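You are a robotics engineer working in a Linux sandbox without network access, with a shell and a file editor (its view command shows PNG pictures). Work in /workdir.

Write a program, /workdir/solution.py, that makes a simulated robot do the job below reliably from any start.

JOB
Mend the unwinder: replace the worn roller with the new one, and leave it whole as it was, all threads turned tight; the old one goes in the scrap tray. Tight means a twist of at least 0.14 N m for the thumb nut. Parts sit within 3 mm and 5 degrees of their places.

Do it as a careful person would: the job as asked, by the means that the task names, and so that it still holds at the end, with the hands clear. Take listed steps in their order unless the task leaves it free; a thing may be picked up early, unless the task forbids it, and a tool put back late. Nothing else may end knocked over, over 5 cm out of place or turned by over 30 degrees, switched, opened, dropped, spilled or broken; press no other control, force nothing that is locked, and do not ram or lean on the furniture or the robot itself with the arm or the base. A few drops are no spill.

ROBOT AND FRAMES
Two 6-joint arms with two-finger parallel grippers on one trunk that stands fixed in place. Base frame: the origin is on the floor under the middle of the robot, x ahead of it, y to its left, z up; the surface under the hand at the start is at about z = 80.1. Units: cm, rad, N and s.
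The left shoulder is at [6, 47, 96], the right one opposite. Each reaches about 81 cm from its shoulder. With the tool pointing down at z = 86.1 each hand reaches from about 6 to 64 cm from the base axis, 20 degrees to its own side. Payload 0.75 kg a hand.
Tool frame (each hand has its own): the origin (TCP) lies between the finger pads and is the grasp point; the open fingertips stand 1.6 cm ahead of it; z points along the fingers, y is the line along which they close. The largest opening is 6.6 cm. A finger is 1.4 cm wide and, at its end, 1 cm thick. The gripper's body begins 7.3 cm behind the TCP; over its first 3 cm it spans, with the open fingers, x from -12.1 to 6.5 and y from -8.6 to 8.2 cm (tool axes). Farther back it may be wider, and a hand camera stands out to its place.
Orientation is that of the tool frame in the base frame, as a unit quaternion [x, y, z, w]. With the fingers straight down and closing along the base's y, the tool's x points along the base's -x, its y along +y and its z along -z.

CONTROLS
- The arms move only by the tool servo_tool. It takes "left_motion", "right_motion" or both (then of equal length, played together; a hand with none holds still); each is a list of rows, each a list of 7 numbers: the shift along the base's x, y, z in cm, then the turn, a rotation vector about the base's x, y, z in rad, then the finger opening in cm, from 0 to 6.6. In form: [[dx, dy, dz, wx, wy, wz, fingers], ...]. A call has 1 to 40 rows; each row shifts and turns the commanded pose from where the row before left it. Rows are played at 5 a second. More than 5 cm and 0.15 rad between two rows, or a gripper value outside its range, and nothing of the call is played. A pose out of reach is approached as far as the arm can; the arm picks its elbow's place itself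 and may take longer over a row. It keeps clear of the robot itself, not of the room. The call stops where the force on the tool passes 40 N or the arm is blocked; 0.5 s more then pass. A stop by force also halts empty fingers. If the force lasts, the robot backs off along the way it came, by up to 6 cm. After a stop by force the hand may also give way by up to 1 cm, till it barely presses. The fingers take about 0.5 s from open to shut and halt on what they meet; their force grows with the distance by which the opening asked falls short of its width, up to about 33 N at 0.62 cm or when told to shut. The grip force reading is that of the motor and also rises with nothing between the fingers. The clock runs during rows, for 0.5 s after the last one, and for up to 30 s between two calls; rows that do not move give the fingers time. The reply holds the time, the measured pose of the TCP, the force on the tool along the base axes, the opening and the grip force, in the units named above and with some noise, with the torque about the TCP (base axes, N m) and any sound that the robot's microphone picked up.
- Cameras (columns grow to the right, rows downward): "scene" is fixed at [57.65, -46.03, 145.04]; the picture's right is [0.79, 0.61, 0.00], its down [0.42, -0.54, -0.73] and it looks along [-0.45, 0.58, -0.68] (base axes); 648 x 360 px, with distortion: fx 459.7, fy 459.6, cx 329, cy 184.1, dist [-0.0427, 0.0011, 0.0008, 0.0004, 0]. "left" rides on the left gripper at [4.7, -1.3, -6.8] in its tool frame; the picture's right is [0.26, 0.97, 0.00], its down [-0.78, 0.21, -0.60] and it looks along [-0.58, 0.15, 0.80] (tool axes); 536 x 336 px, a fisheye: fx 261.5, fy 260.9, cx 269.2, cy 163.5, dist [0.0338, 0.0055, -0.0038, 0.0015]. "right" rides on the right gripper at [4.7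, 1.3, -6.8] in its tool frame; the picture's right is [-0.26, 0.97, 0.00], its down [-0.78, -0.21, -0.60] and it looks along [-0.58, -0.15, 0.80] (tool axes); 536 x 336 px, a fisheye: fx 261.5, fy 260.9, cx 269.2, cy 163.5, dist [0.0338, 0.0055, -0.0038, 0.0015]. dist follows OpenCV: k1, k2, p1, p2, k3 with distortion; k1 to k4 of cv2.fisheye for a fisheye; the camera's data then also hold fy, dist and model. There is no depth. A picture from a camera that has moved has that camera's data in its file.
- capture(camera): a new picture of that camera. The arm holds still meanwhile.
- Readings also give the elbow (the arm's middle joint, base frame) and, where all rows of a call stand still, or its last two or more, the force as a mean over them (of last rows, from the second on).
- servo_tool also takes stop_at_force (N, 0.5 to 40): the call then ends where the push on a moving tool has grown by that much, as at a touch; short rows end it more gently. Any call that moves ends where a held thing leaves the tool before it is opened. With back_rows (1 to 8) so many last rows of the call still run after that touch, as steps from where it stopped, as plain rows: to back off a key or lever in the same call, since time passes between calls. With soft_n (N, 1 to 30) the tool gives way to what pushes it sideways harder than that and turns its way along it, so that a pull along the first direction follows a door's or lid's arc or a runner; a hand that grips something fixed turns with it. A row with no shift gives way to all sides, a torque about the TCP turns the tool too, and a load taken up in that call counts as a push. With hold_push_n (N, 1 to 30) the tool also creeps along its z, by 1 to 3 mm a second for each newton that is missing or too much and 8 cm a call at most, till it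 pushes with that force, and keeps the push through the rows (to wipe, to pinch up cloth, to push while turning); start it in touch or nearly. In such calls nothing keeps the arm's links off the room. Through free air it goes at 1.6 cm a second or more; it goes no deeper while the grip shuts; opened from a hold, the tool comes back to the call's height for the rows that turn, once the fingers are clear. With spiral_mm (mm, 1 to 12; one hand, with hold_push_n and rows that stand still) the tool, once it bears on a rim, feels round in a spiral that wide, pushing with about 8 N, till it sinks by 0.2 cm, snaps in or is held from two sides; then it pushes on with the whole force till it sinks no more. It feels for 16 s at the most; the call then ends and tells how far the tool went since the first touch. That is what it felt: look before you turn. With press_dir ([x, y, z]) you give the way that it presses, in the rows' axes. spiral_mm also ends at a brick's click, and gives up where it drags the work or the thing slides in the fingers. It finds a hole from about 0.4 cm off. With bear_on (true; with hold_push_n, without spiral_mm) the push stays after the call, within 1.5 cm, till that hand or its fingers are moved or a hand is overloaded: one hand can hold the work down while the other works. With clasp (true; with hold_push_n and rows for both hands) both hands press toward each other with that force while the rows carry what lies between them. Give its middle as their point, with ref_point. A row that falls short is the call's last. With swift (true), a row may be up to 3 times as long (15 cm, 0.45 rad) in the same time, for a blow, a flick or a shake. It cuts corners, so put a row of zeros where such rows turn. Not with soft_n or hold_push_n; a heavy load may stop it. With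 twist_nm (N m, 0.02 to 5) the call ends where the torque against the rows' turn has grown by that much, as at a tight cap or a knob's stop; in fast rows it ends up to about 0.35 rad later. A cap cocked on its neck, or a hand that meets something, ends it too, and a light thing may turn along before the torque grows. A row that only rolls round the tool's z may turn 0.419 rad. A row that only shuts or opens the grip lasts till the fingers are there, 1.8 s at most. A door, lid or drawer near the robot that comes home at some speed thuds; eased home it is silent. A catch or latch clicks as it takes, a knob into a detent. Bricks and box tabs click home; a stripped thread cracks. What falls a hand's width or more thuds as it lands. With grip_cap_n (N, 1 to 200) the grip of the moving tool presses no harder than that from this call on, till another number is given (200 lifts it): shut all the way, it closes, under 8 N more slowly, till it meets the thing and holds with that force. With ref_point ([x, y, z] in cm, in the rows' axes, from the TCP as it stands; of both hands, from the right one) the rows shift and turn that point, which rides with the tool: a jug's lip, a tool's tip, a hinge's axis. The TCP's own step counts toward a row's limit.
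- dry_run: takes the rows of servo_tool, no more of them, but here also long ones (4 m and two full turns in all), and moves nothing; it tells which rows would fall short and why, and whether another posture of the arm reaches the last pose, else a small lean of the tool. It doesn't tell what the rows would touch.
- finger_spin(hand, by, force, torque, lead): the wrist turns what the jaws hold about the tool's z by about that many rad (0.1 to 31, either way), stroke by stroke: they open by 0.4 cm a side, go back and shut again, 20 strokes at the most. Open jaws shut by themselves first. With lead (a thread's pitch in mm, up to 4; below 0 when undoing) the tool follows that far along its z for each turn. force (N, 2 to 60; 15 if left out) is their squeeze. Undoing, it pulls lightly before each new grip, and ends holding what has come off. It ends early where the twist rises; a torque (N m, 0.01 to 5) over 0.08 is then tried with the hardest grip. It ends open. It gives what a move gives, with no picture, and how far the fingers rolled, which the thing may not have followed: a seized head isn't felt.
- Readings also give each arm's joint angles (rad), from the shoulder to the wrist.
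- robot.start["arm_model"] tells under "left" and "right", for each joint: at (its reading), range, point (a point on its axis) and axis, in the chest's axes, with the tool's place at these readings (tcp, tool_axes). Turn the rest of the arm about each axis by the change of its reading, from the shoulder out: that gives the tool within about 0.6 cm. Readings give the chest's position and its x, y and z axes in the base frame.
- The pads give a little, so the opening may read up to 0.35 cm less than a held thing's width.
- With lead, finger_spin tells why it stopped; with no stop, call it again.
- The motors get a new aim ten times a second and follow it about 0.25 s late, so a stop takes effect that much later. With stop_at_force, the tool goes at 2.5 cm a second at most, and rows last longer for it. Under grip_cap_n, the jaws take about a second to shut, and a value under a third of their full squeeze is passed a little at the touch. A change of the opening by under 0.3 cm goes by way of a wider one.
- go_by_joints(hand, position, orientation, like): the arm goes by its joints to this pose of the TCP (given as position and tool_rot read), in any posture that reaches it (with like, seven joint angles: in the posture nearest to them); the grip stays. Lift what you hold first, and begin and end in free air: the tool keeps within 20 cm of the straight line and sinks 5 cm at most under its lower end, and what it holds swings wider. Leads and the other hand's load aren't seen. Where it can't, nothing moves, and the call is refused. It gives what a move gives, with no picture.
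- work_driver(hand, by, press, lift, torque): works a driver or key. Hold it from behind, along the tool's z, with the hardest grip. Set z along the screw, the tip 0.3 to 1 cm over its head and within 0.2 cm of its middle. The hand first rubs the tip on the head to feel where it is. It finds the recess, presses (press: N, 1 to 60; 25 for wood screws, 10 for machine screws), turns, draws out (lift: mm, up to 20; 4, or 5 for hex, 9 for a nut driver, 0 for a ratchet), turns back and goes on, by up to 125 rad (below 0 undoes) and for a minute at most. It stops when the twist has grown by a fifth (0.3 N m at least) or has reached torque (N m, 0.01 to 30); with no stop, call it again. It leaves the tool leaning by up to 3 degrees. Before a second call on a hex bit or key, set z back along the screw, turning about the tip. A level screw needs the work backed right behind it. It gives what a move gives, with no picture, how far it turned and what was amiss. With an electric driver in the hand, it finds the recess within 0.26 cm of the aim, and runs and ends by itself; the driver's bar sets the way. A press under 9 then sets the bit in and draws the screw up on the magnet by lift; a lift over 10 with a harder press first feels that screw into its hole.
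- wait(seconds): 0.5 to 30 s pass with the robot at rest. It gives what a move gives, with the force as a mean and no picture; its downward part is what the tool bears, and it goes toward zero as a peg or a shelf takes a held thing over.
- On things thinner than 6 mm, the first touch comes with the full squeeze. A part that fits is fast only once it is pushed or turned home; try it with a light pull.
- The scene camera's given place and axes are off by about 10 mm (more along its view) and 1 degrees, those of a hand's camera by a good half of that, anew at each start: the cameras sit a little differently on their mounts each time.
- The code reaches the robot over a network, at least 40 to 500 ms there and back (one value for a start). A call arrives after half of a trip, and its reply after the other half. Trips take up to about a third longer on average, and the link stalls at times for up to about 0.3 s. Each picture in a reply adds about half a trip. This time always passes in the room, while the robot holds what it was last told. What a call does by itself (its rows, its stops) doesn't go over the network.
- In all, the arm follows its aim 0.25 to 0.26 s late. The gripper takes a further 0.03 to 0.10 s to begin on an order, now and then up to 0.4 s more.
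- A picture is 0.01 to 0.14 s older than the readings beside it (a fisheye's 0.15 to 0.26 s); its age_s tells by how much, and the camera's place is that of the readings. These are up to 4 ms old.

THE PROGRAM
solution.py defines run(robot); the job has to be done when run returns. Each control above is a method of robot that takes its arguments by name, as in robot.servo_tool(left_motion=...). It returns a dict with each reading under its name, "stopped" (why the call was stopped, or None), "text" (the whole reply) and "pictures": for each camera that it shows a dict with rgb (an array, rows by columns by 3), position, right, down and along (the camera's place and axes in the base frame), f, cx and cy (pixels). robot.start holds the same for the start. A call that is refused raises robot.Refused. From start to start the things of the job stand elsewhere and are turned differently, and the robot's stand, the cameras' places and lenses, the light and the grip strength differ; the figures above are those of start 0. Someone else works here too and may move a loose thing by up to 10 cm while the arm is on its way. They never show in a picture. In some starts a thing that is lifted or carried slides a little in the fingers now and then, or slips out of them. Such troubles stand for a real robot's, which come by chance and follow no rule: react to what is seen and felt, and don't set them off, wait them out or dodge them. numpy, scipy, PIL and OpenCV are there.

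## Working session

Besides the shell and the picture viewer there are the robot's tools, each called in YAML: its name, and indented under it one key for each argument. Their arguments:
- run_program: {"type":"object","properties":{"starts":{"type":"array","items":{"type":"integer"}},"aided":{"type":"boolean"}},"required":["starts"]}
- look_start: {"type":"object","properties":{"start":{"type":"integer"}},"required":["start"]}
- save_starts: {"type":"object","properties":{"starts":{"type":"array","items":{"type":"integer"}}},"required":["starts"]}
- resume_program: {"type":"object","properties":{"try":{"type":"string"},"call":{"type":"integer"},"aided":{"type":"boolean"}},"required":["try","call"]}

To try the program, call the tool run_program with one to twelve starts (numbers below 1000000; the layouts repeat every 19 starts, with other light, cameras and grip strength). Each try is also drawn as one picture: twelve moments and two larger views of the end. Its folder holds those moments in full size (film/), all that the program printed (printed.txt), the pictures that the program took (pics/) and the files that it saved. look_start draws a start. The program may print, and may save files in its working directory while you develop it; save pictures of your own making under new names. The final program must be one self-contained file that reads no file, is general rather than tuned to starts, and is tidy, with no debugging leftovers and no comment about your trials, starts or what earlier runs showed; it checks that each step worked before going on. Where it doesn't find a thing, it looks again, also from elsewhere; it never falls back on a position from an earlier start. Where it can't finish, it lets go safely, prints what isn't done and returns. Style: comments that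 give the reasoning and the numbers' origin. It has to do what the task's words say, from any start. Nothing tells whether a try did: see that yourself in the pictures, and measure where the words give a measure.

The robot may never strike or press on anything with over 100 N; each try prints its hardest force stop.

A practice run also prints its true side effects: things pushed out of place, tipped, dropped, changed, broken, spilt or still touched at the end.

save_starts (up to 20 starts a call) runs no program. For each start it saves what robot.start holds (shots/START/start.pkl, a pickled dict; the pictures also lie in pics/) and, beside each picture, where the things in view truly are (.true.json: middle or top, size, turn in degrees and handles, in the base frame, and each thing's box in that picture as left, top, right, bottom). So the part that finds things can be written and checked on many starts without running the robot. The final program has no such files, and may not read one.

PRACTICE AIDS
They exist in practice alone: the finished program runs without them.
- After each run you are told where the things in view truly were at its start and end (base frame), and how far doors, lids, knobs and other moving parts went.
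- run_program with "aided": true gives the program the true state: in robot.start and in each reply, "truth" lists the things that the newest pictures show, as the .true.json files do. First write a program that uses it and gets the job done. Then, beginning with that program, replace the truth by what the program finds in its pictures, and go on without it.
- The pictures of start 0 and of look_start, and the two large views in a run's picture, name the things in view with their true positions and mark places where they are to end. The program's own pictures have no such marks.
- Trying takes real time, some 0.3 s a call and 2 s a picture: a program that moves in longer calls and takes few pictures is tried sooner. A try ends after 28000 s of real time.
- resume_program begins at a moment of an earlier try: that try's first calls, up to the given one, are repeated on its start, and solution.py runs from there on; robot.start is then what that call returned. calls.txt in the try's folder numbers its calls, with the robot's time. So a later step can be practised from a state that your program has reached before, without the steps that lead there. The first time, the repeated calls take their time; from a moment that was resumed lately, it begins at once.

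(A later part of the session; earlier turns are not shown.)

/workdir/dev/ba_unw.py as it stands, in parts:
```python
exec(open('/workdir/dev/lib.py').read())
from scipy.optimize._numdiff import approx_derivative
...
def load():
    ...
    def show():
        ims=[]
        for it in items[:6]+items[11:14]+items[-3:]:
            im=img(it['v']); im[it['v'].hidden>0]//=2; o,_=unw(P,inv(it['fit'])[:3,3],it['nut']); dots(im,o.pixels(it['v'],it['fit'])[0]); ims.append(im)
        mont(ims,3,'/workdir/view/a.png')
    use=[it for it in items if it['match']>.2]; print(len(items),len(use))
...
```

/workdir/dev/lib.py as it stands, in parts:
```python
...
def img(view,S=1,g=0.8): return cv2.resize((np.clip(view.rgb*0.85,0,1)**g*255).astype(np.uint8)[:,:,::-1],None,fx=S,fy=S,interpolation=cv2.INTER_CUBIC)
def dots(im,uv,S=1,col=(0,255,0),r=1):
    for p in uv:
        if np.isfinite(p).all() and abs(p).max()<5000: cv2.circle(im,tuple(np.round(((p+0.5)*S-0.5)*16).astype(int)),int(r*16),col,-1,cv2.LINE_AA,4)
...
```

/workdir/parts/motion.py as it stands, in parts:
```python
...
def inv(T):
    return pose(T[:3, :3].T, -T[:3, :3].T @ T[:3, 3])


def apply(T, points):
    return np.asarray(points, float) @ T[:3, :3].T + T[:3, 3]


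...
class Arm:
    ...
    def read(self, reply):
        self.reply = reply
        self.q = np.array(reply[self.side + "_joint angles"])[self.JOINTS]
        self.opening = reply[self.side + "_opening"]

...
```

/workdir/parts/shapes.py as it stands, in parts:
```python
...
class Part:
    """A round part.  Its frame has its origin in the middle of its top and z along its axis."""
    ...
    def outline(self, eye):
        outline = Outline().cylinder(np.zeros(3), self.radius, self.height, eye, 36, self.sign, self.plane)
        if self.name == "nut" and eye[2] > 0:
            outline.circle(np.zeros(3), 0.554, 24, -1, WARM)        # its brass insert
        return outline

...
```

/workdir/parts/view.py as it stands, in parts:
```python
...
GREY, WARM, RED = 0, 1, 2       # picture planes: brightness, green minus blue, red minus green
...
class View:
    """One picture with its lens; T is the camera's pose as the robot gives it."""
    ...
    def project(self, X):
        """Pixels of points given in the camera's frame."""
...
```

```bash
cd /workdir; cat parts/view.py; cat parts/shapes.py
```

```text
# ---------------------------------------------------------------------------
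# Pictures, and fitting the outlines of known shapes to them
# ---------------------------------------------------------------------------

GREY, WARM, RED = 0, 1, 2       # picture planes: brightness, green minus blue, red minus green

CELL = 0.2                      # cm; CHART covers all that the hands can reach of the bench
CHART = np.stack(np.meshgrid(np.arange(14, 72, CELL), np.arange(-40, 40, CELL), indexing="ij"), -1)


class View:
    """One picture with its lens; T is the camera's pose as the robot gives it."""

    def __init__(self, picture):
        self.rgb = picture["rgb"].astype(np.float32)
        self.height, self.width = self.rgb.shape[:2]
        self.focal = np.array([picture["f"], picture.get("fy", picture["f"])])
        self.centre = np.array([picture["cx"], picture["cy"]])
        self.dist = np.array(picture.get("dist", np.zeros(5)), float)
        self.fisheye = picture.get("model") == "fisheye"
        axes = np.column_stack([picture["right"], picture["down"], picture["along"]])
        self.T = pose(Rotation.from_matrix(axes).as_matrix(), picture["position"])
        # The bench top is white and fills much of every picture: it sets exposure and colour cast.
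        grey = self.rgb.mean(axis=2)
        low, high = np.percentile(grey, [75, 97])
        self.rgb = self.rgb / np.median(self.rgb[(grey >= low) & (grey <= high)], axis=0)
        red, green, blue = np.moveaxis(self.rgb, 2, 0)
        self.planes = [(red + green + blue) / 3, green - blue, red - green]
        self.slopes = {}
        self.hidden = np.zeros(grey.shape, np.uint8)        # where the fingers and their load are

    def project(self, X):
        """Pixels of points given in the camera's frame."""
        x, y, z = X[..., 0], X[..., 1], X[..., 2]
        k = self.dist
        if self.fisheye:
            r = np.maximum(np.hypot(x, y), 1e-9)
            angle = np.arctan2(r, z)
            s = angle ** 2
            scale = angle * (1 + s * (k[0] + s * (k[1] + s * (k[2] + s * k[3])))) / r
            u, v = x * scale, y * scale
        else:
            z = np.maximum(z, 1e-3)
            x, y = np.clip(x / z, -2, 2), np.clip(y / z, -2, 2)
            s = x * x + y * y
            scale = 1 + s * (k[0] + s * (k[1] + s * k[4]))
            u = x * scale + 2 * k[2] * x * y + k[3] * (s + 2 * x * x)
            v = y * scale + k[2] * (s + 2 * y * y) + 2 * k[3] * x * y
        return np.stack([u, v], -1) * self.focal + self.centre

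    def rays(self, pixels):
        """Lines of sight through pixels, in the camera's frame."""
        K = np.array([[self.focal[0], 0, self.centre[0]], [0, self.focal[1], self.centre[1]], [0, 0, 1]])
        undistort = cv2.fisheye.undistortPoints if self.fisheye else cv2.undistortPoints
        xy = undistort(np.array(pixels, float).reshape(-1, 1, 2), K, self.dist)[:, 0]
        return np.c_[xy, np.ones(len(xy))]

    def shows(self, pixels, margin=3):
        u, v = pixels[..., 0], pixels[..., 1]
        inside = (u > margin) & (u < self.width - 1 - margin) & (v > margin) & (v < self.height - 1 - margin)
        return inside & (sample(self.hidden, pixels, cv2.INTER_NEAREST) == 0)

    def on_level(self, pixel, z):
        """The point at height z that a pixel shows."""
        ray = self.T[:3, :3] @ self.rays([pixel])[0]
        return self.T[:3, 3] + ray * (z - self.T[2, 3]) / min(ray[2], -0.05)

    def from_above(self, z):
        """The picture laid flat on the level z over the grid CHART, and where it shows anything."""
        X = apply(inv(self.T), np.dstack([CHART, np.full(CHART.shape[:2], z)]))
        pixels = self.project(X)
        return sample(self.rgb, pixels), self.shows(pixels) & (X[..., 2] > 0.3 * np.linalg.norm(X, axis=2))

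    def scale(self, place):
        """Pixels per cm at a place."""
        return self.focal[0] / np.linalg.norm(place - self.T[:3, 3])

    def hide(self, pixels):
        area = np.zeros_like(self.hidden)
        cv2.fillPoly(area, [np.round(pixels).astype(np.int32)], 1)
        self.hidden |= cv2.dilate(area, np.ones((7, 7), np.uint8))


def sample(image, pixels, how=cv2.INTER_LINEAR):
    """The image's values at pixels of any array shape."""
    flat = pixels.reshape(-1, 2).astype(np.float32)
    grid = np.resize(flat, (-(-max(len(flat), 1) // 256), 256, 2))      # remap wants a 2-D grid
    values = cv2.remap(image, grid, None, how, borderMode=cv2.BORDER_REPLICATE)
    return values.reshape(-1, *image.shape[2:])[:len(flat)].reshape(pixels.shape[:-1] + image.shape[2:])


class Outline:
    """Points on a shape's edges, each with the edge's direction and its brighter side."""

    def __init__(self):
        self.points, self.along, self.bright = np.zeros((3, 0, 3))
        self.plane = np.zeros(0, int)

    def add(self, points, along, bright, plane=GREY, keep=True):
        keep = np.broadcast_to(keep, len(points))
        along, bright = np.broadcast_to(along, points.shape), np.broadcast_to(bright, points.shape)
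        self.points = np.r_[self.points, points[keep]]
        self.along = np.r_[self.along, along[keep]]
        self.bright = np.r_[self.bright, bright[keep]]
        self.plane = np.r_[self.plane, np.full(keep.sum(), plane)]
        return self

    def line(self, a, b, count, bright, plane=GREY):
        a, b = np.array(a, float), np.array(b, float)
        return self.add(a + (np.arange(count)[:, None] + 0.5) / count * (b - a), unit(b - a), bright, plane)

    def circle(self, centre, radius, count, sign, plane=GREY, keep=None):
        """A level circle; sign is +1 where the outside is the brighter; keep picks by outward direction."""
        angle = (np.arange(count) + 0.5) * 2 * np.pi / count
        out = np.c_[np.cos(angle), np.sin(angle), np.zeros(count)]
        return self.add(centre + radius * out, np.cross(UP, out), sign * out, plane,
                        True if keep is None else keep(out))

    def cylinder(self, top, radius, height, eye, count, sign, plane=GREY):
        """The silhouette of an upright cylinder: a rim shows where just one of its two faces does."""
        offset = eye - top
        for centre, face in ((top, offset[2] > 0), (top - height * UP, offset[2] < -height)):
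            self.circle(centre, radius, count, sign, plane, lambda out: (out @ offset > radius) != face)
        if np.hypot(*offset[:2]) > radius:
            for side in (-1, 1):
                out = rot(side * np.arccos(radius / np.hypot(*offset[:2])) * UP) @ unit(offset * [1, 1, 0])
                self.line(top + radius * out, top + radius * out - height * UP,
                          int(0.1 * count * height / radius), sign * out, plane)
        return self

    def wall(self, a, b, height, eye, count, sign, plane=GREY):
        """The silhouette of a box's wall from a to b (outside to the right): its foot if the eye sees it, else its top."""
        a, b = np.append(a, 0.0), np.append(b, 0.0)
        out = np.cross(unit(b - a), UP)
        level = 0.0 if (eye - a) @ out > 0 else height
        return self.line(a + level * UP, b + level * UP, count, sign * out, plane)

    def not_behind(self, eye, top, radius, height):
        """Drops the points that an upright cylinder hides."""
        sight, start = eye - self.points, self.points - top
        enter, leave = np.sort(np.clip([(-height - start[:, 2]) / sight[:, 2], -start[:, 2] / sight[:, 2]], 0, 1), 0)
        nearest = np.clip(-(start * sight)[:, :2].sum(1) / (sight[:, :2] ** 2).sum(1), enter, leave)
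        gap = np.linalg.norm((start + nearest[:, None] * sight)[:, :2], axis=1)
        return self.only((leave < enter + 1e-6) | (gap > radius))

    def only(self, keep):
        self.points, self.along = self.points[keep], self.along[keep]
        self.bright, self.plane = self.bright[keep], self.plane[keep]
        return self

    def pixels(self, view, T):
        """Its points in the picture, and the normals there toward the brighter side."""
        at = view.project(apply(T, self.points))
        along = view.project(apply(T, self.points + 0.01 * self.along)) - at
        bright = view.project(apply(T, self.points + 0.01 * self.bright)) - at
        normal = along[:, ::-1] * [1, -1] / np.maximum(np.linalg.norm(along, axis=1), 1e-9)[:, None]
        return at, normal * np.where((normal * bright).sum(1) < 0, -1, 1)[:, None]


def find_edges(view, at, normal, plane, span):
    """For each point, the offset along its normal of the best dark-to-bright edge, and a weight."""
    offsets = np.arange(-np.ceil(span) - 3, np.ceil(span) + 3.01, 0.5)
    # Each profile is the mean of a strip 5 px wide, which tames grain and print.
    across = normal[:, ::-1] * [1, -1]
    strip = (at[:, None, None] + offsets[:, None, None] * normal[:, None, None]
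             + np.array([-2, -1, 0, 1, 2])[:, None] * across[:, None, None])
    profile = np.zeros(strip.shape[:2])
    for index in np.unique(plane):
        profile[plane == index] = sample(view.planes[index], strip[plane == index]).mean(2)
    slope = 2 * ndimage.gaussian_filter1d(profile, 1.6, axis=1, order=1)
    before, here, after = slope[:, :-2], slope[:, 1:-1], slope[:, 2:]
    offsets = offsets[1:-1]
    # Steps above 0.04 a pixel count alike, so nearness decides between two clear edges.
    merit = np.tanh(here / 0.04) * np.exp(-0.5 * (offsets / span) ** 2)
    merit[(here < before) | (here < after) | (np.abs(offsets) > span + 1)] = 0
    best, rows = merit.argmax(1), np.arange(len(at))
    before, here, after = before[rows, best], here[rows, best], after[rows, best]
    offset = offsets[best] + 0.25 * (before - after) / np.minimum(before - 2 * here + after, -1e-9)
    found = (merit[rows, best] > 0) & (here > 0.008) & view.shows(at + offset[:, None] * normal)
    return np.where(found, offset, 0.0), np.where(found, np.tanh(here / 0.03), 0.0)


class Fit:
    """T: the shape's pose in the camera's frame.  match: the share of its visible
    points that lie on an edge.  count: how many were visible."""

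    def __init__(self, T, match, count):
        self.T, self.match, self.count = T, match, count


def fit_outline(view, shape, guess, spread, spans, start, slop):
    """Moves a shape from its guessed pose until its outline lies on the picture's edges.

    shape(eye) gives the outline as seen from eye.  spread says how far off the guess
    may be: shifts along and turns about the shape's own axes (cm, rad).  Edges are sought
    within spans (px), round by round, and count as met within slop (px)."""
    def placed(x):
        return guess @ pose(rot(x[3:]), x[:3])

    x = difference(np.eye(4), inv(guess) @ start)
    stiffness = np.diag(1 / np.square(spread))
    for span in spans:
        outline = shape(inv(placed(x))[:3, 3])
        outline.only(view.shows(view.project(apply(placed(x), outline.points))))
        if len(outline.points) < 10:
            return Fit(guess, 0.0, 0)
        at, normal = outline.pixels(view, placed(x))
        offset, weight = find_edges(view, at, normal, outline.plane, span)
        edges = at + offset[:, None] * normal

        def misses(x):
            return ((view.project(apply(placed(x), outline.points)) - edges) * normal).sum(1)

        jacobian = np.array([misses(x + 1e-4 * e) - misses(x) for e in np.eye(6)]).T / 1e-4
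        for scale in np.array([0.8, 0.5, 0.35, 0.25, 0.25]) * span:
            miss = misses(x)
            trust = weight / (1 + (miss / scale) ** 2) ** 2 / (0.5 * span) ** 2
            x = x - np.linalg.solve(jacobian.T @ (trust[:, None] * jacobian) + stiffness,
                                    jacobian.T @ (trust * miss) + stiffness @ x)
    return Fit(placed(x), float(np.mean((np.abs(misses(x)) < slop) & (weight > 0))), len(at))


def edge_scores(view, outline, T, shifts, blur):
    """How well the outline lies on edges at pose T, moved by each shift (in the shape's axes)."""
    total = np.zeros(len(shifts))
    normal = outline.pixels(view, T)[1]
    for index in np.unique(outline.plane):
        if (index, blur) not in view.slopes:
            smooth = cv2.GaussianBlur(view.planes[index], (0, 0), blur)
            view.slopes[index, blur] = np.dstack(np.gradient(smooth)[::-1]) * blur
        use = outline.plane == index
        at = view.project(apply(T, outline.points[use] + np.asarray(shifts)[:, None]))
        slope = sample(view.slopes[index, blur], at)
        step = (slope * normal[use]).sum(-1)
        # Only a step squarely across the edge counts fully; print has steps every way.
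        square = step ** 2 / np.maximum((slope ** 2).sum(-1), 1e-9)
        total += (np.tanh(step / 0.05) * square * view.shows(at)).sum(1)
    return total / len(outline.points)


def grid(*spans, step):
    """Points step apart that fill a box of these half widths."""
    axes = [np.arange(-int(span / step), int(span / step) + 1) * step for span in spans]
    return np.stack(np.meshgrid(*axes, indexing="ij"), -1).reshape(-1, len(spans))


def locate(view, shape, guesses, box, spread, slop=0.0, tries=1):
    """Finds a shape near one of the guessed poses (base frame): a search through the box, then a fit.

    slop (cm) is how much the real edges may differ from the shape's."""
    scale = view.scale(guesses[0][:3, 3])
    blur = float(np.clip(round(0.2 * scale), 1.5, 4))
    shifts, starts = grid(*box, step=1.2 * blur / scale), []
    for guess in guesses:
        T = inv(view.T) @ guess
        scores = edge_scores(view, shape(inv(T)[:3, 3]), T, shifts, blur)
        starts.append((scores.max(), T, T @ pose(place=shifts[scores.argmax()])))
    slop = 0.9 + slop * scale
    spans = np.maximum([2 + 1.5 * blur, 1.5 + blur, 3, 2, 1.5], 1.3 * slop)
    fit = max((fit_outline(view, shape, T, spread, spans, start, slop)
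               for _, T, start in sorted(starts, key=lambda start: -start[0])[:tries]),
              key=lambda fit: fit.match * fit.count)
    fit.T = view.T @ fit.T
    return fit


# ---------------------------------------------------------------------------
# The things of the job.  All measures are in cm and were taken from hand pictures.
# ---------------------------------------------------------------------------

# A finger, in the tool frame with the jaws shut: the two corners of its tip, a point
# up its inner far edge and one up its outer near edge.
FINGER = np.array([[0.93, 0.01, 1.6], [-0.10, -0.01, 1.6], [-2.29, 0.59, -4.5], [1.49, 1.52, -1.5]])

# The unwinder's frame: origin on the bench under the spindle, y along the plate toward the label roll.
PLATE = np.array([[7.3, 12.3], [-3.71, 12.3], [-3.71, -2.7], [7.3, -2.7]])
PLATE_TOP = 1.5
ROLL = np.array([2.98, 8.19, 5.93])     # middle of the label roll's top
ROLL_RADIUS = 3.29
STUD_TIP = 7.35
ROLLER_SEATED = 6.0                     # height of a roller's top on the spindle
NUT_TIGHT, NUT_LOOSE = 7.5, 8.1         # height of the nut's top: screwed home, and resting on the stud's plain tip

TRAY = np.array([[4.6, 4.0], [-4.6, 4.0], [-4.6, -4.0], [4.6, -4.0]])
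TRAY_RIM, TRAY_FLOOR = 2.4, 0.4


def finger_corners(opening):
    return [(FINGER + [0, opening / 2, 0]) * [1, side, 1] for side in (-1, 1)]


def finger_outline(opening):
    outline = Outline()
    for side, (near, far, inner, outer) in zip((-1, 1), finger_corners(opening)):
        outline.line(near + 0.15 * (far - near), near + 0.85 * (far - near), 8, [0, -side, 1])
        outline.line(far + 0.04 * (inner - far), inner, 24, [-1, -side, 0])
        outline.line(near + 0.05 * (outer - near), outer, 20, [1, 0.3 * side, 1])
    return outline


def unwinder_outline(eye):
    """The edges that are there whatever sits on the spindle."""
    def facing(centre, radius):
        return lambda out: out @ (eye - centre) > radius

    axis = ROLL * [1, 1, 0]
    outline = Outline()
    outline.wall(PLATE[0], PLATE[1], PLATE_TOP, eye, 22, +1)
    outline.wall(PLATE[1], PLATE[2], PLATE_TOP, eye, 36, +1)
    outline.wall(PLATE[2], [3.0, -2.7], PLATE_TOP, eye, 18, +1)         # beyond lies the peel plate
    outline.circle(ROLL, ROLL_RADIUS, 40, -1)
    outline.circle(axis + 1.655 * UP, 3.784, 40, +1, keep=facing(axis, 3.8))        # black disc under the roll
    outline.circle(axis + 1.93 * UP, ROLL_RADIUS, 36, -1, keep=facing(axis, 4.0))
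    outline.circle(1.68 * UP, 1.676, 36, -1)                            # bright flange at the spindle's foot
    outline.not_behind(eye, ROLL - 0.1 * UP, ROLL_RADIUS - 0.1, 3.8)
    outline.not_behind(eye, axis + 1.9 * UP, 3.7, 0.2)
    outline.not_behind(eye, ROLL + 0.7 * UP, 1.3, 0.7)
    outline.not_behind(eye, NUT_LOOSE * UP, 1.55, 6.1)
    return outline.cylinder(ROLL + 0.63 * UP, 1.26, 0.63, eye, 20, +1)              # black hub


def tray_outline(eye):
    outline = Outline()
    for a, b in zip(TRAY, np.roll(TRAY, -1, 0)):
        outline.wall(a + 0.12 * (b - a), b + 0.12 * (a - b), TRAY_RIM, eye, 16, -1, RED)    # the corners are round
    return outline


class Part:
    """A round part.  Its frame has its origin in the middle of its top and z along its axis."""

    def __init__(self, name, radius, height, bite, sign, plane):
        self.name, self.radius, self.height = name, radius, height
        self.bite = bite                # how far the fingertips reach down its side
        self.sign, self.plane = sign, plane
        self.T = None                   # where it was last seen

    def outline(self, eye):
        outline = Outline().cylinder(np.zeros(3), self.radius, self.height, eye, 36, self.sign, self.plane)
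        if self.name == "nut" and eye[2] > 0:
            outline.circle(np.zeros(3), 0.554, 24, -1, WARM)        # its brass insert
        return outline

    def hull(self):
        rim = Outline().circle(np.zeros(3), self.radius, 24, 1).points
        return np.r_[rim, rim - self.height * UP]


def standing(x, y, z=TABLE, yaw=0.0):
    return pose(rot(yaw * UP), (x, y, z))


def peaks(score, count, least):
    """The places on CHART of the highest local maxima."""
    rows, columns = np.nonzero((score == ndimage.maximum_filter(score, 15)) & (score > least))
    order = np.argsort(-score[rows, columns])[:count]
    return CHART[rows[order], columns[order]]


def ring(inner, outer):
    distance = np.linalg.norm(grid(outer, outer, step=CELL), axis=1)
    return ((distance >= inner) & (distance <= outer)).reshape(int(np.sqrt(len(distance))), -1).astype(np.uint8)


def ring_mean(chart, inner, outer):
    return cv2.filter2D(chart.astype(np.float32), -1, ring(inner, outer) / ring(inner, outer).sum())


def best_fit(fits, match, count):
    fits = [fit for fit in fits if fit.match >= match and fit.count >= count]
    return max(fits, key=lambda fit: fit.match * np.sqrt(fit.count), default=None)


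def find_unwinder(view, spread):
    """Looks all over the picture for the label roll (a dark hub on plain white), then for the plate round it."""
    rgb, seen = view.from_above(TABLE + ROLL[2])
    white = np.minimum(rgb.min(axis=2), 0.9)
    score = (cv2.erode(np.where(seen, white, 0.9), ring(2.2, 2.6)) + ring_mean(np.where(seen, white, 0.5), 1.9, 2.8)
             - 2 * ring_mean(np.where(seen, rgb.max(axis=2), 1), 0, 0.9)) / 2
    fits = []
    for x, y in peaks(score, 4, 0.15):
        guesses = [standing(x, y, TABLE, yaw) @ pose(place=ROLL * [-1, -1, 0]) for yaw in np.arange(0, 2 * np.pi, 0.1)]
        fits.append(locate(view, unwinder_outline, guesses, (0.5, 0.5, 0.5), spread, tries=4))
    return best_fit(fits, 0.6, 70)


def find_tray(view, spread):
    """Looks all over the picture for a red patch with the tray's outline."""
    rgb, seen = view.from_above(TABLE + TRAY_RIM / 2)
    red, green, blue = np.moveaxis(rgb, 2, 0)
    score = ring_mean(seen & (red - green > 0.2) & (green - blue < 0.3 * (red - green)), 0, 5)
    guesses = np.arange(0, np.pi, 0.15)
    return best_fit([locate(view, tray_outline, [standing(x, y, TABLE, yaw) for yaw in guesses], (2, 2, 0), spread, 0.2)
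                     for x, y in peaks(score, 3, 0.3)], 0.6, 24)


def find_part(view, part, spread, level=TABLE):
    """Looks all over the picture for a part that stands on the level."""
    rgb, seen = view.from_above(level + part.height * (1.0 if part.name == "nut" else 0.6))
    red, green, blue = np.moveaxis(rgb, 2, 0)
    if part.name == "nut":
        score = ring_mean(seen * (green - blue), 0.3, 0.6) - 2 * ring_mean(seen * np.abs(green - blue), 0.9, 1.3)
        score *= ring_mean(seen & (green < 0.5), 0.8, 1.2)
        places = peaks(score, 4, 0.02)
    elif part.name == "new roller":
        places = peaks(ring_mean(seen & (green - blue > 0.12) & (red - green > 0.12) & (green > 1.6 * blue), 0, 1.6), 4, 0.3)
    else:
        places = peaks(ring_mean(seen & (rgb.max(axis=2) < 0.6) & (np.ptp(rgb, axis=2) < 0.1), 0, 1.6), 8, 0.5)
    return best_fit([locate(view, part.outline, [standing(x, y, level + part.height)], (1.2, 1.2, 0), spread, 0.12)
                     for x, y in places], 0.6, 20)
```

```bash
cd /workdir; cat dev/exp.py; cat dev/devhead.py; cat dev/lib.py; cat dev/build.sh
```

```text
def sight(hand,view=None):
    view=view or hand.look(); fit=None
    if hand.unwinder is not None:
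        fit=best_fit([locate(view,unwinder_outline,[hand.unwinder],(.6,.6,0),KNOWN)],.6,30)
    if fit is None: fit=find_unwinder(view,ROUGH)
    rel=inv(hand.T)@fit.T
    hand.correct(rel[:3,2],TABLE+inv(rel)[2,3]); U=hand.T@rel
    hand.unwinder=standing(*U[:2,3],TABLE,rotvec(U)[2])
    say(' sight',STATE['n'],len(LOG)-1,round(fit.match,2),fit.count,hand.unwinder[:2,3],'tilt',np.degrees(hand.tilt[:2]),'lift',round(hand.lift,2),'tcp',hand.T[:3,3]-hand.unwinder[:3,3])
    return view
def nut_height(hand,view,nut):
    f=locate(view,nut.outline,[shifted(hand.unwinder,7.8*UP)],(0,0,.7),[.02,.02,1,.01,.01,.01],.03)
    say('  nut',round(f.match,2),f.count,f.T[:3,3]-hand.unwinder[:3,3]); return f.T[2,3]-TABLE
def rd(h,tag): 
    r=h.reply; s=h.side; lag=np.degrees(h.solve(h.true(h.q)[0],h.q)[0][5]*0+ (difference(h.forward(h.q)[0],h.command)[3:]@h.command[:3,2]))
    say('  ',tag,STATE['n'],'op',h.opening,'F',r[s+'_contact_force'],'tz',r[s+'_torque'][2],'lag',round(lag,2),'tcp',h.T[:3,3]-h.unwinder[:3,3],'nut',truth('thumb nut') and (truth('thumb nut')['centre'],truth('thumb nut')['yaw']))
def run(robot):
    try: body(Spy(robot))
    except Exception: say(traceback.format_exc())
    dump()
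def body(robot):
    H=[Hand(robot,s) for s in ('left','right')]
    for h in H: h.park()
    nut=Part('nut',1.37,1.4,1.1,1,GREY); worn=Part('worn roller',1.5,4,2,1,GREY); new=Part('new roller',1.5,4,2,-1,WARM)
    v=View(robot.capture(camera='scene')['pictures']['scene']); U=find_unwinder(v,[2,2,1,.02,.02,.1]).T
    S=U[:3,3]*[1,1,0]; h=min(H,key=lambda h:h.stretch(h.over(S+88*UP)))
    P=S+97*UP; P=P-4*unit((P-h.shoulder)*[1,1,0]); h.go(h.over(P,h.least_lean(P))); sight(h)
    at=lambda z: h.unwinder[:3,3]+z*UP
    P=at(12.5); h.fingers=AJAR; h.go(h.over(P,h.least_lean(P))); v=sight(h); nut_height(h,v,nut)
    G=lambda: h.over(at(6.55+TIPS))
    h.settle(shifted(G(),1.5*UP)); v=sight(h); nut_height(h,v,nut)
    h.settle(G()); v=sight(h); nut_height(h,v,nut); h.settle(G())
    h.send(h.roll_rows(1.7)+h.finger_rows(AJAR,2))
    h.set_fingers(0); rd(h,'shut')
    for i in range(8): h.send(h.roll_rows(-.02)); rd(h,'undo')
    h.send(h.roll_rows(-3.24)+h.finger_rows(0,2)); rd(h,'s')
    for i in range(13):
        h.send(h.finger_rows(3.8)+h.roll_rows(1.7)+h.finger_rows(3.8,2))
        if i%3==0: v=sight(h); nut_height(h,v,nut); h.settle(G(),.1,.2)
        h.send(h.roll_rows(1.7)+h.finger_rows(3.8,2)+h.finger_rows(0)+h.roll_rows(-3.4)+h.finger_rows(0,2)); rd(h,'s')
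    h.send(h.finger_rows(AJAR)+h.roll_rows(1.7)+h.finger_rows(AJAR,2))
    v=sight(h); z=nut_height(h,v,nut)
    def transfer_off(part,z,dest,lean):
        h.settle(h.round_part(at(z),part.bite,lean)); sight(h); h.settle(h.round_part(at(z),part.bite,lean))
        h.grip(part,standing(*at(z))); rd(h,'grip'); v=sight(h); say('  grasp',h.grasp[:3,3],h.grasp[:3,2])
        h.rise(CLEAR+part.height+TIPS-part.bite); v=sight(h); say('  grasp',h.grasp[:3,3],h.grasp[:3,2])
        h.go(h.carrying(np.r_[dest[:2],CLEAR+part.height])); h.look()
        h.go(h.carrying(np.r_[dest[:2],dest[2]+part.height+1.5]),step=1); h.look()
        T=h.carrying(np.r_[dest[:2],dest[2]+part.height-.6]); h.go(T,step=.4); say('  short',h.T[2,3]-T[2,3]); h.drive([h.q])
        h.release(); h.look(); h.rise(92); h.look()
    spot=at(0)+[-6.5,3,0]; transfer_off(nut,8.1,spot,0)
    h.go(h.over(at(12.5))); sight(h)
    t=truth('scrap tray')['centre']; transfer_off(worn,6.0,np.array([t[0],t[1],80.4]),0)
    def fetch(part,xy):
        P=np.r_[xy,TABLE+part.height]; h.go(h.over(np.r_[xy,93]))
        f=find_part(h.look(),part,ON_BENCH); say('  found',f.match,f.count,f.T[:3,3],truth('thumb nut' if part is nut else part.name))
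        h.go(h.round_part(f.T[:3,3]+3.5*UP,part.bite,0),step=1)
        for k in range(2):
            f=locate(h.look(),part.outline,[standing(*f.T[:3,3])],(.6,.6,0),ON_BENCH,.08); say('  near',f.match,f.count,f.T[:3,3],np.degrees(f.T[:2,2]))
            h.settle(h.round_part(f.T[:3,3],part.bite,0),.1)
        h.grip(part,standing(*f.T[:3,3])); rd(h,'grip'); h.look(); say('  grasp',h.grasp[:3,3],h.grasp[:3,2])
        h.rise(CLEAR+part.height+TIPS-part.bite)
        h.go(h.carrying(at(9+part.height))); sight(h); say('  grasp',h.grasp[:3,3],h.grasp[:3,2])
        for k in range(2):
            h.settle(h.carrying(at(STUD_TIP+.5+part.height))); sight(h); 
            say('  grasp',h.grasp[:3,3],h.grasp[:3,2],'foot',apply(h.T@h.grasp,-part.height*UP)-at(0))
    fetch(new,truth('new roller')['centre'][:2])
    say('READY roller',STATE['n'])
    for k in range(12):
        h.nudge(np.array([0,0,-.5])); rd(h,'down'); say('      foot',apply(h.T@h.grasp,-4*UP)-at(0),truth('new roller'))
    h.drive([h.q]); sight(h); h.release(); sight(h); h.rise(92.5); sight(h)
    fetch(nut,spot[:2])
    say('READY nut',STATE['n'])
    for k in range(3):
        h.nudge(np.array([0,0,-.5])); rd(h,'down'); say('      foot',apply(h.T@h.grasp,-1.4*UP)-at(0))
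    h.drive([h.q]); sight(h); h.release(); v=sight(h); nut_height(h,v,nut)
    h.settle(G()); v=sight(h); h.settle(G())
    for i in range(9):
        h.send(h.roll_rows(-1.7)+h.finger_rows(3.8,2)+h.finger_rows(0)+h.roll_rows(3.4)+h.finger_rows(0,2)); rd(h,'s')
        h.send(h.finger_rows(3.8)+h.roll_rows(-1.7)+h.finger_rows(3.8,2))
        if i%3==2: v=sight(h); nut_height(h,v,nut); h.settle(G(),.1,.2)
    say('END',STATE['n'])


# ======================= dev harness =======================
import pickle, time, functools, traceback
np.set_printoptions(precision=2,suppress=True,linewidth=200)
LOG=[]; DRIVES=[]; OUT=open('out.txt','w'); STATE={'truth':[],'n':0,'t':0}
def say(*a): print(*a,file=OUT,flush=True)
def truth(name):
    for t in STATE['truth']:
        if t['name']==name and 'centre' in t: return t
class Spy:
    def __init__(s,r): s.r=r; s.start=r.start; s.Refused=r.Refused; STATE['truth']=r.start.get('truth',[])
    def __getattr__(s,k):
        def f(**kw):
            r=getattr(s.r,k)(**kw); STATE['n']+=1; STATE['last']=r; STATE['t']=r.get('t',STATE['t'])
            if 'truth' in r: STATE['truth']=r['truth']
            if r.get('stopped'): say('   !! call',STATE['n'],'stopped:',r['stopped'][:150])
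            for l in r.get('text','').split('\n'):
                if 'sound' in l.lower() or 'heard' in l.lower(): say('   !! call',STATE['n'],l[:150])
            return r
        return f
_look=Hand.look
def look(self):
    g=None if self.grasp is None else self.grasp.copy()
    v=_look(self)
    LOG.append(dict(n=STATE['n'],pic=STATE['last']['pictures'][self.side],side=self.side,T=self.T,q=self.q,opening=self.opening,mount=self.mount,held=self.held and self.held.name,grasp0=g,grasp=self.grasp,unw=self.unwinder,truth=STATE['truth'],hidden=v.hidden))
    return v
Hand.look=look
_drive=Arm.drive
def drive(self,path,*a,**k):
    q0=self.q; r=_drive(self,path,*a,**k); DRIVES.append((self.side,q0,np.array(path),self.q,getattr(self,'held',None) is not None,r)); return r
Arm.drive=drive
def dump(): pickle.dump(LOG,open('log.pkl','wb')); pickle.dump(DRIVES,open('drives.pkl','wb'))
import sys,pickle,glob,json,os,time
sys.path.insert(0,'/workdir/dev')
from mont import mont
PARTS=['motion','view','shapes','task']
for n in PARTS:
    f=f'/workdir/parts/{n}.py'
    if os.path.exists(f): exec(compile(open(f).read(),f,'exec'))
np.set_printoptions(precision=2,suppress=True,linewidth=200)
def img(view,S=1,g=0.8): return cv2.resize((np.clip(view.rgb*0.85,0,1)**g*255).astype(np.uint8)[:,:,::-1],None,fx=S,fy=S,interpolation=cv2.INTER_CUBIC)
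def dots(im,uv,S=1,col=(0,255,0),r=1):
    for p in uv:
        if np.isfinite(p).all() and abs(p).max()<5000: cv2.circle(im,tuple(np.round(((p+0.5)*S-0.5)*16).astype(int)),int(r*16),col,-1,cv2.LINE_AA,4)
def start(s): return pickle.load(open(f'/workdir/shots/{s}/start.pkl','rb'))
def things(s):
    T={}
    for c in ['scene','left','right']:
        for t in json.load(open(f'/workdir/shots/{s}/pics/000_{c}.true.json'))['things']:
            if 'centre' in t: T[t['name']]=t
    return T
def toolT(r,side): return pose(Rotation.from_quat(r[side+'_tool_rot']).as_matrix(),r[side+'_position'])
def truth(r,name):
    for t in r.get('truth',[]):
        if t['name']==name and 'centre' in t: return t
#!/bin/bash
cd /workdir; cat parts/motion.py parts/view.py parts/shapes.py parts/task.py "$@" > solution.py; python3 -m py_compile solution.py
```

```bash
cd /workdir; export OMP_NUM_THREADS=1; cat dev/mont.py; ls runs/013_start1; cat > /tmp/a.py <<'E'
exec(open('/workdir/dev/lib.py').read())
L=pickle.load(open('runs/013_start1/log.pkl','rb'))
nut=Part('nut',1.37,1.4,1.1,1,GREY)
ims=[]
for i in [10,11,12,38,39,40,41,42,43]:
    e=L[i]; v=View(e['pic']); im=img(v,3)
    if e['held']:
        T=e['mount']@e['grasp']; o=nut.outline(inv(T)[:3,3]); dots(im,v.project(apply(T,o.points)),3)
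    if e['unw'] is not None:
        T=e['mount']@inv(e['T'])@e['unw']; dots(im,v.project(apply(T,[[0,0,z] for z in np.arange(6,7.4,.15)])),3,(0,0,255))
    c=v.project(apply(e['mount'],[0,0,1.3]))*3
    im=im[int(c[1])-220:int(c[1])+200,int(c[0])-250:int(c[0])+250].copy()
    cv2.putText(im,str(i),(5,20),0,.7,(0,0,255),2); ims.append(im)
    print(i,im.shape,e['grasp'] is not None and e['grasp'][:3,3],[ (t['name'],t['centre'],t['tilt']) for t in e['truth'] if t['name']=='thumb nut'])
cv2.imwrite('view/a.png',np.vstack([np.hstack(ims[i:i+3]) for i in (0,3,6)]))
E
python3 /tmp/a.py
```

```text
import cv2,numpy as np,sys
def mont(ims,cols,out,labels=None):
    h=max(i.shape[0] for i in ims); w=max(i.shape[1] for i in ims)
    rows=(len(ims)+cols-1)//cols
    M=np.zeros((rows*h,cols*w,3),np.uint8)
    for k,i in enumerate(ims):
        i=i.copy()
        if labels: cv2.putText(i,str(labels[k]),(4,16),cv2.FONT_HERSHEY_SIMPLEX,0.55,(0,255,0),2)
        M[k//cols*h:k//cols*h+i.shape[0],k%cols*w:k%cols*w+i.shape[1]]=i
    cv2.imwrite(out,M)
calls.txt
drives.pkl
film
film.png
log.pkl
out.txt
pics
printed.txt
solution.py
10 (420, 500, 3) False [('thumb nut', [39.1, -3.4, 87.4], 0)]
11 (420, 500, 3) [-0.11 -0.02  0.69] [('thumb nut', [39.2, -3.4, 87.4], 0)]
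12 (420, 500, 3) [-0.18 -0.04  0.8 ] [('thumb nut', [39.2, -3.3, 89.9], 1)]
38 (420, 500, 3) [-0.11 -0.02  0.61] [('thumb nut', [32.4, -0.2, 80.7], 0)]
39 (420, 500, 3) [-0.15 -0.03  0.67] [('thumb nut', [38.8, -3.8, 89.6], 8)]
40 (420, 500, 3) [-0.15 -0.04  0.67] [('thumb nut', [38.8, -3.8, 88.6], 9)]
41 (420, 500, 3) [-0.16 -0.03  0.69] [('thumb nut', [38.8, -3.7, 88.4], 9)]
42 (420, 500, 3) [-0.15 -0.04  0.68] [('thumb nut', [38.9, -3.6, 88.1], 6)]
43 (420, 500, 3) [-0.15 -0.04  0.68] [('thumb nut', [35.6, -8.5, 81.4], 90)]
```

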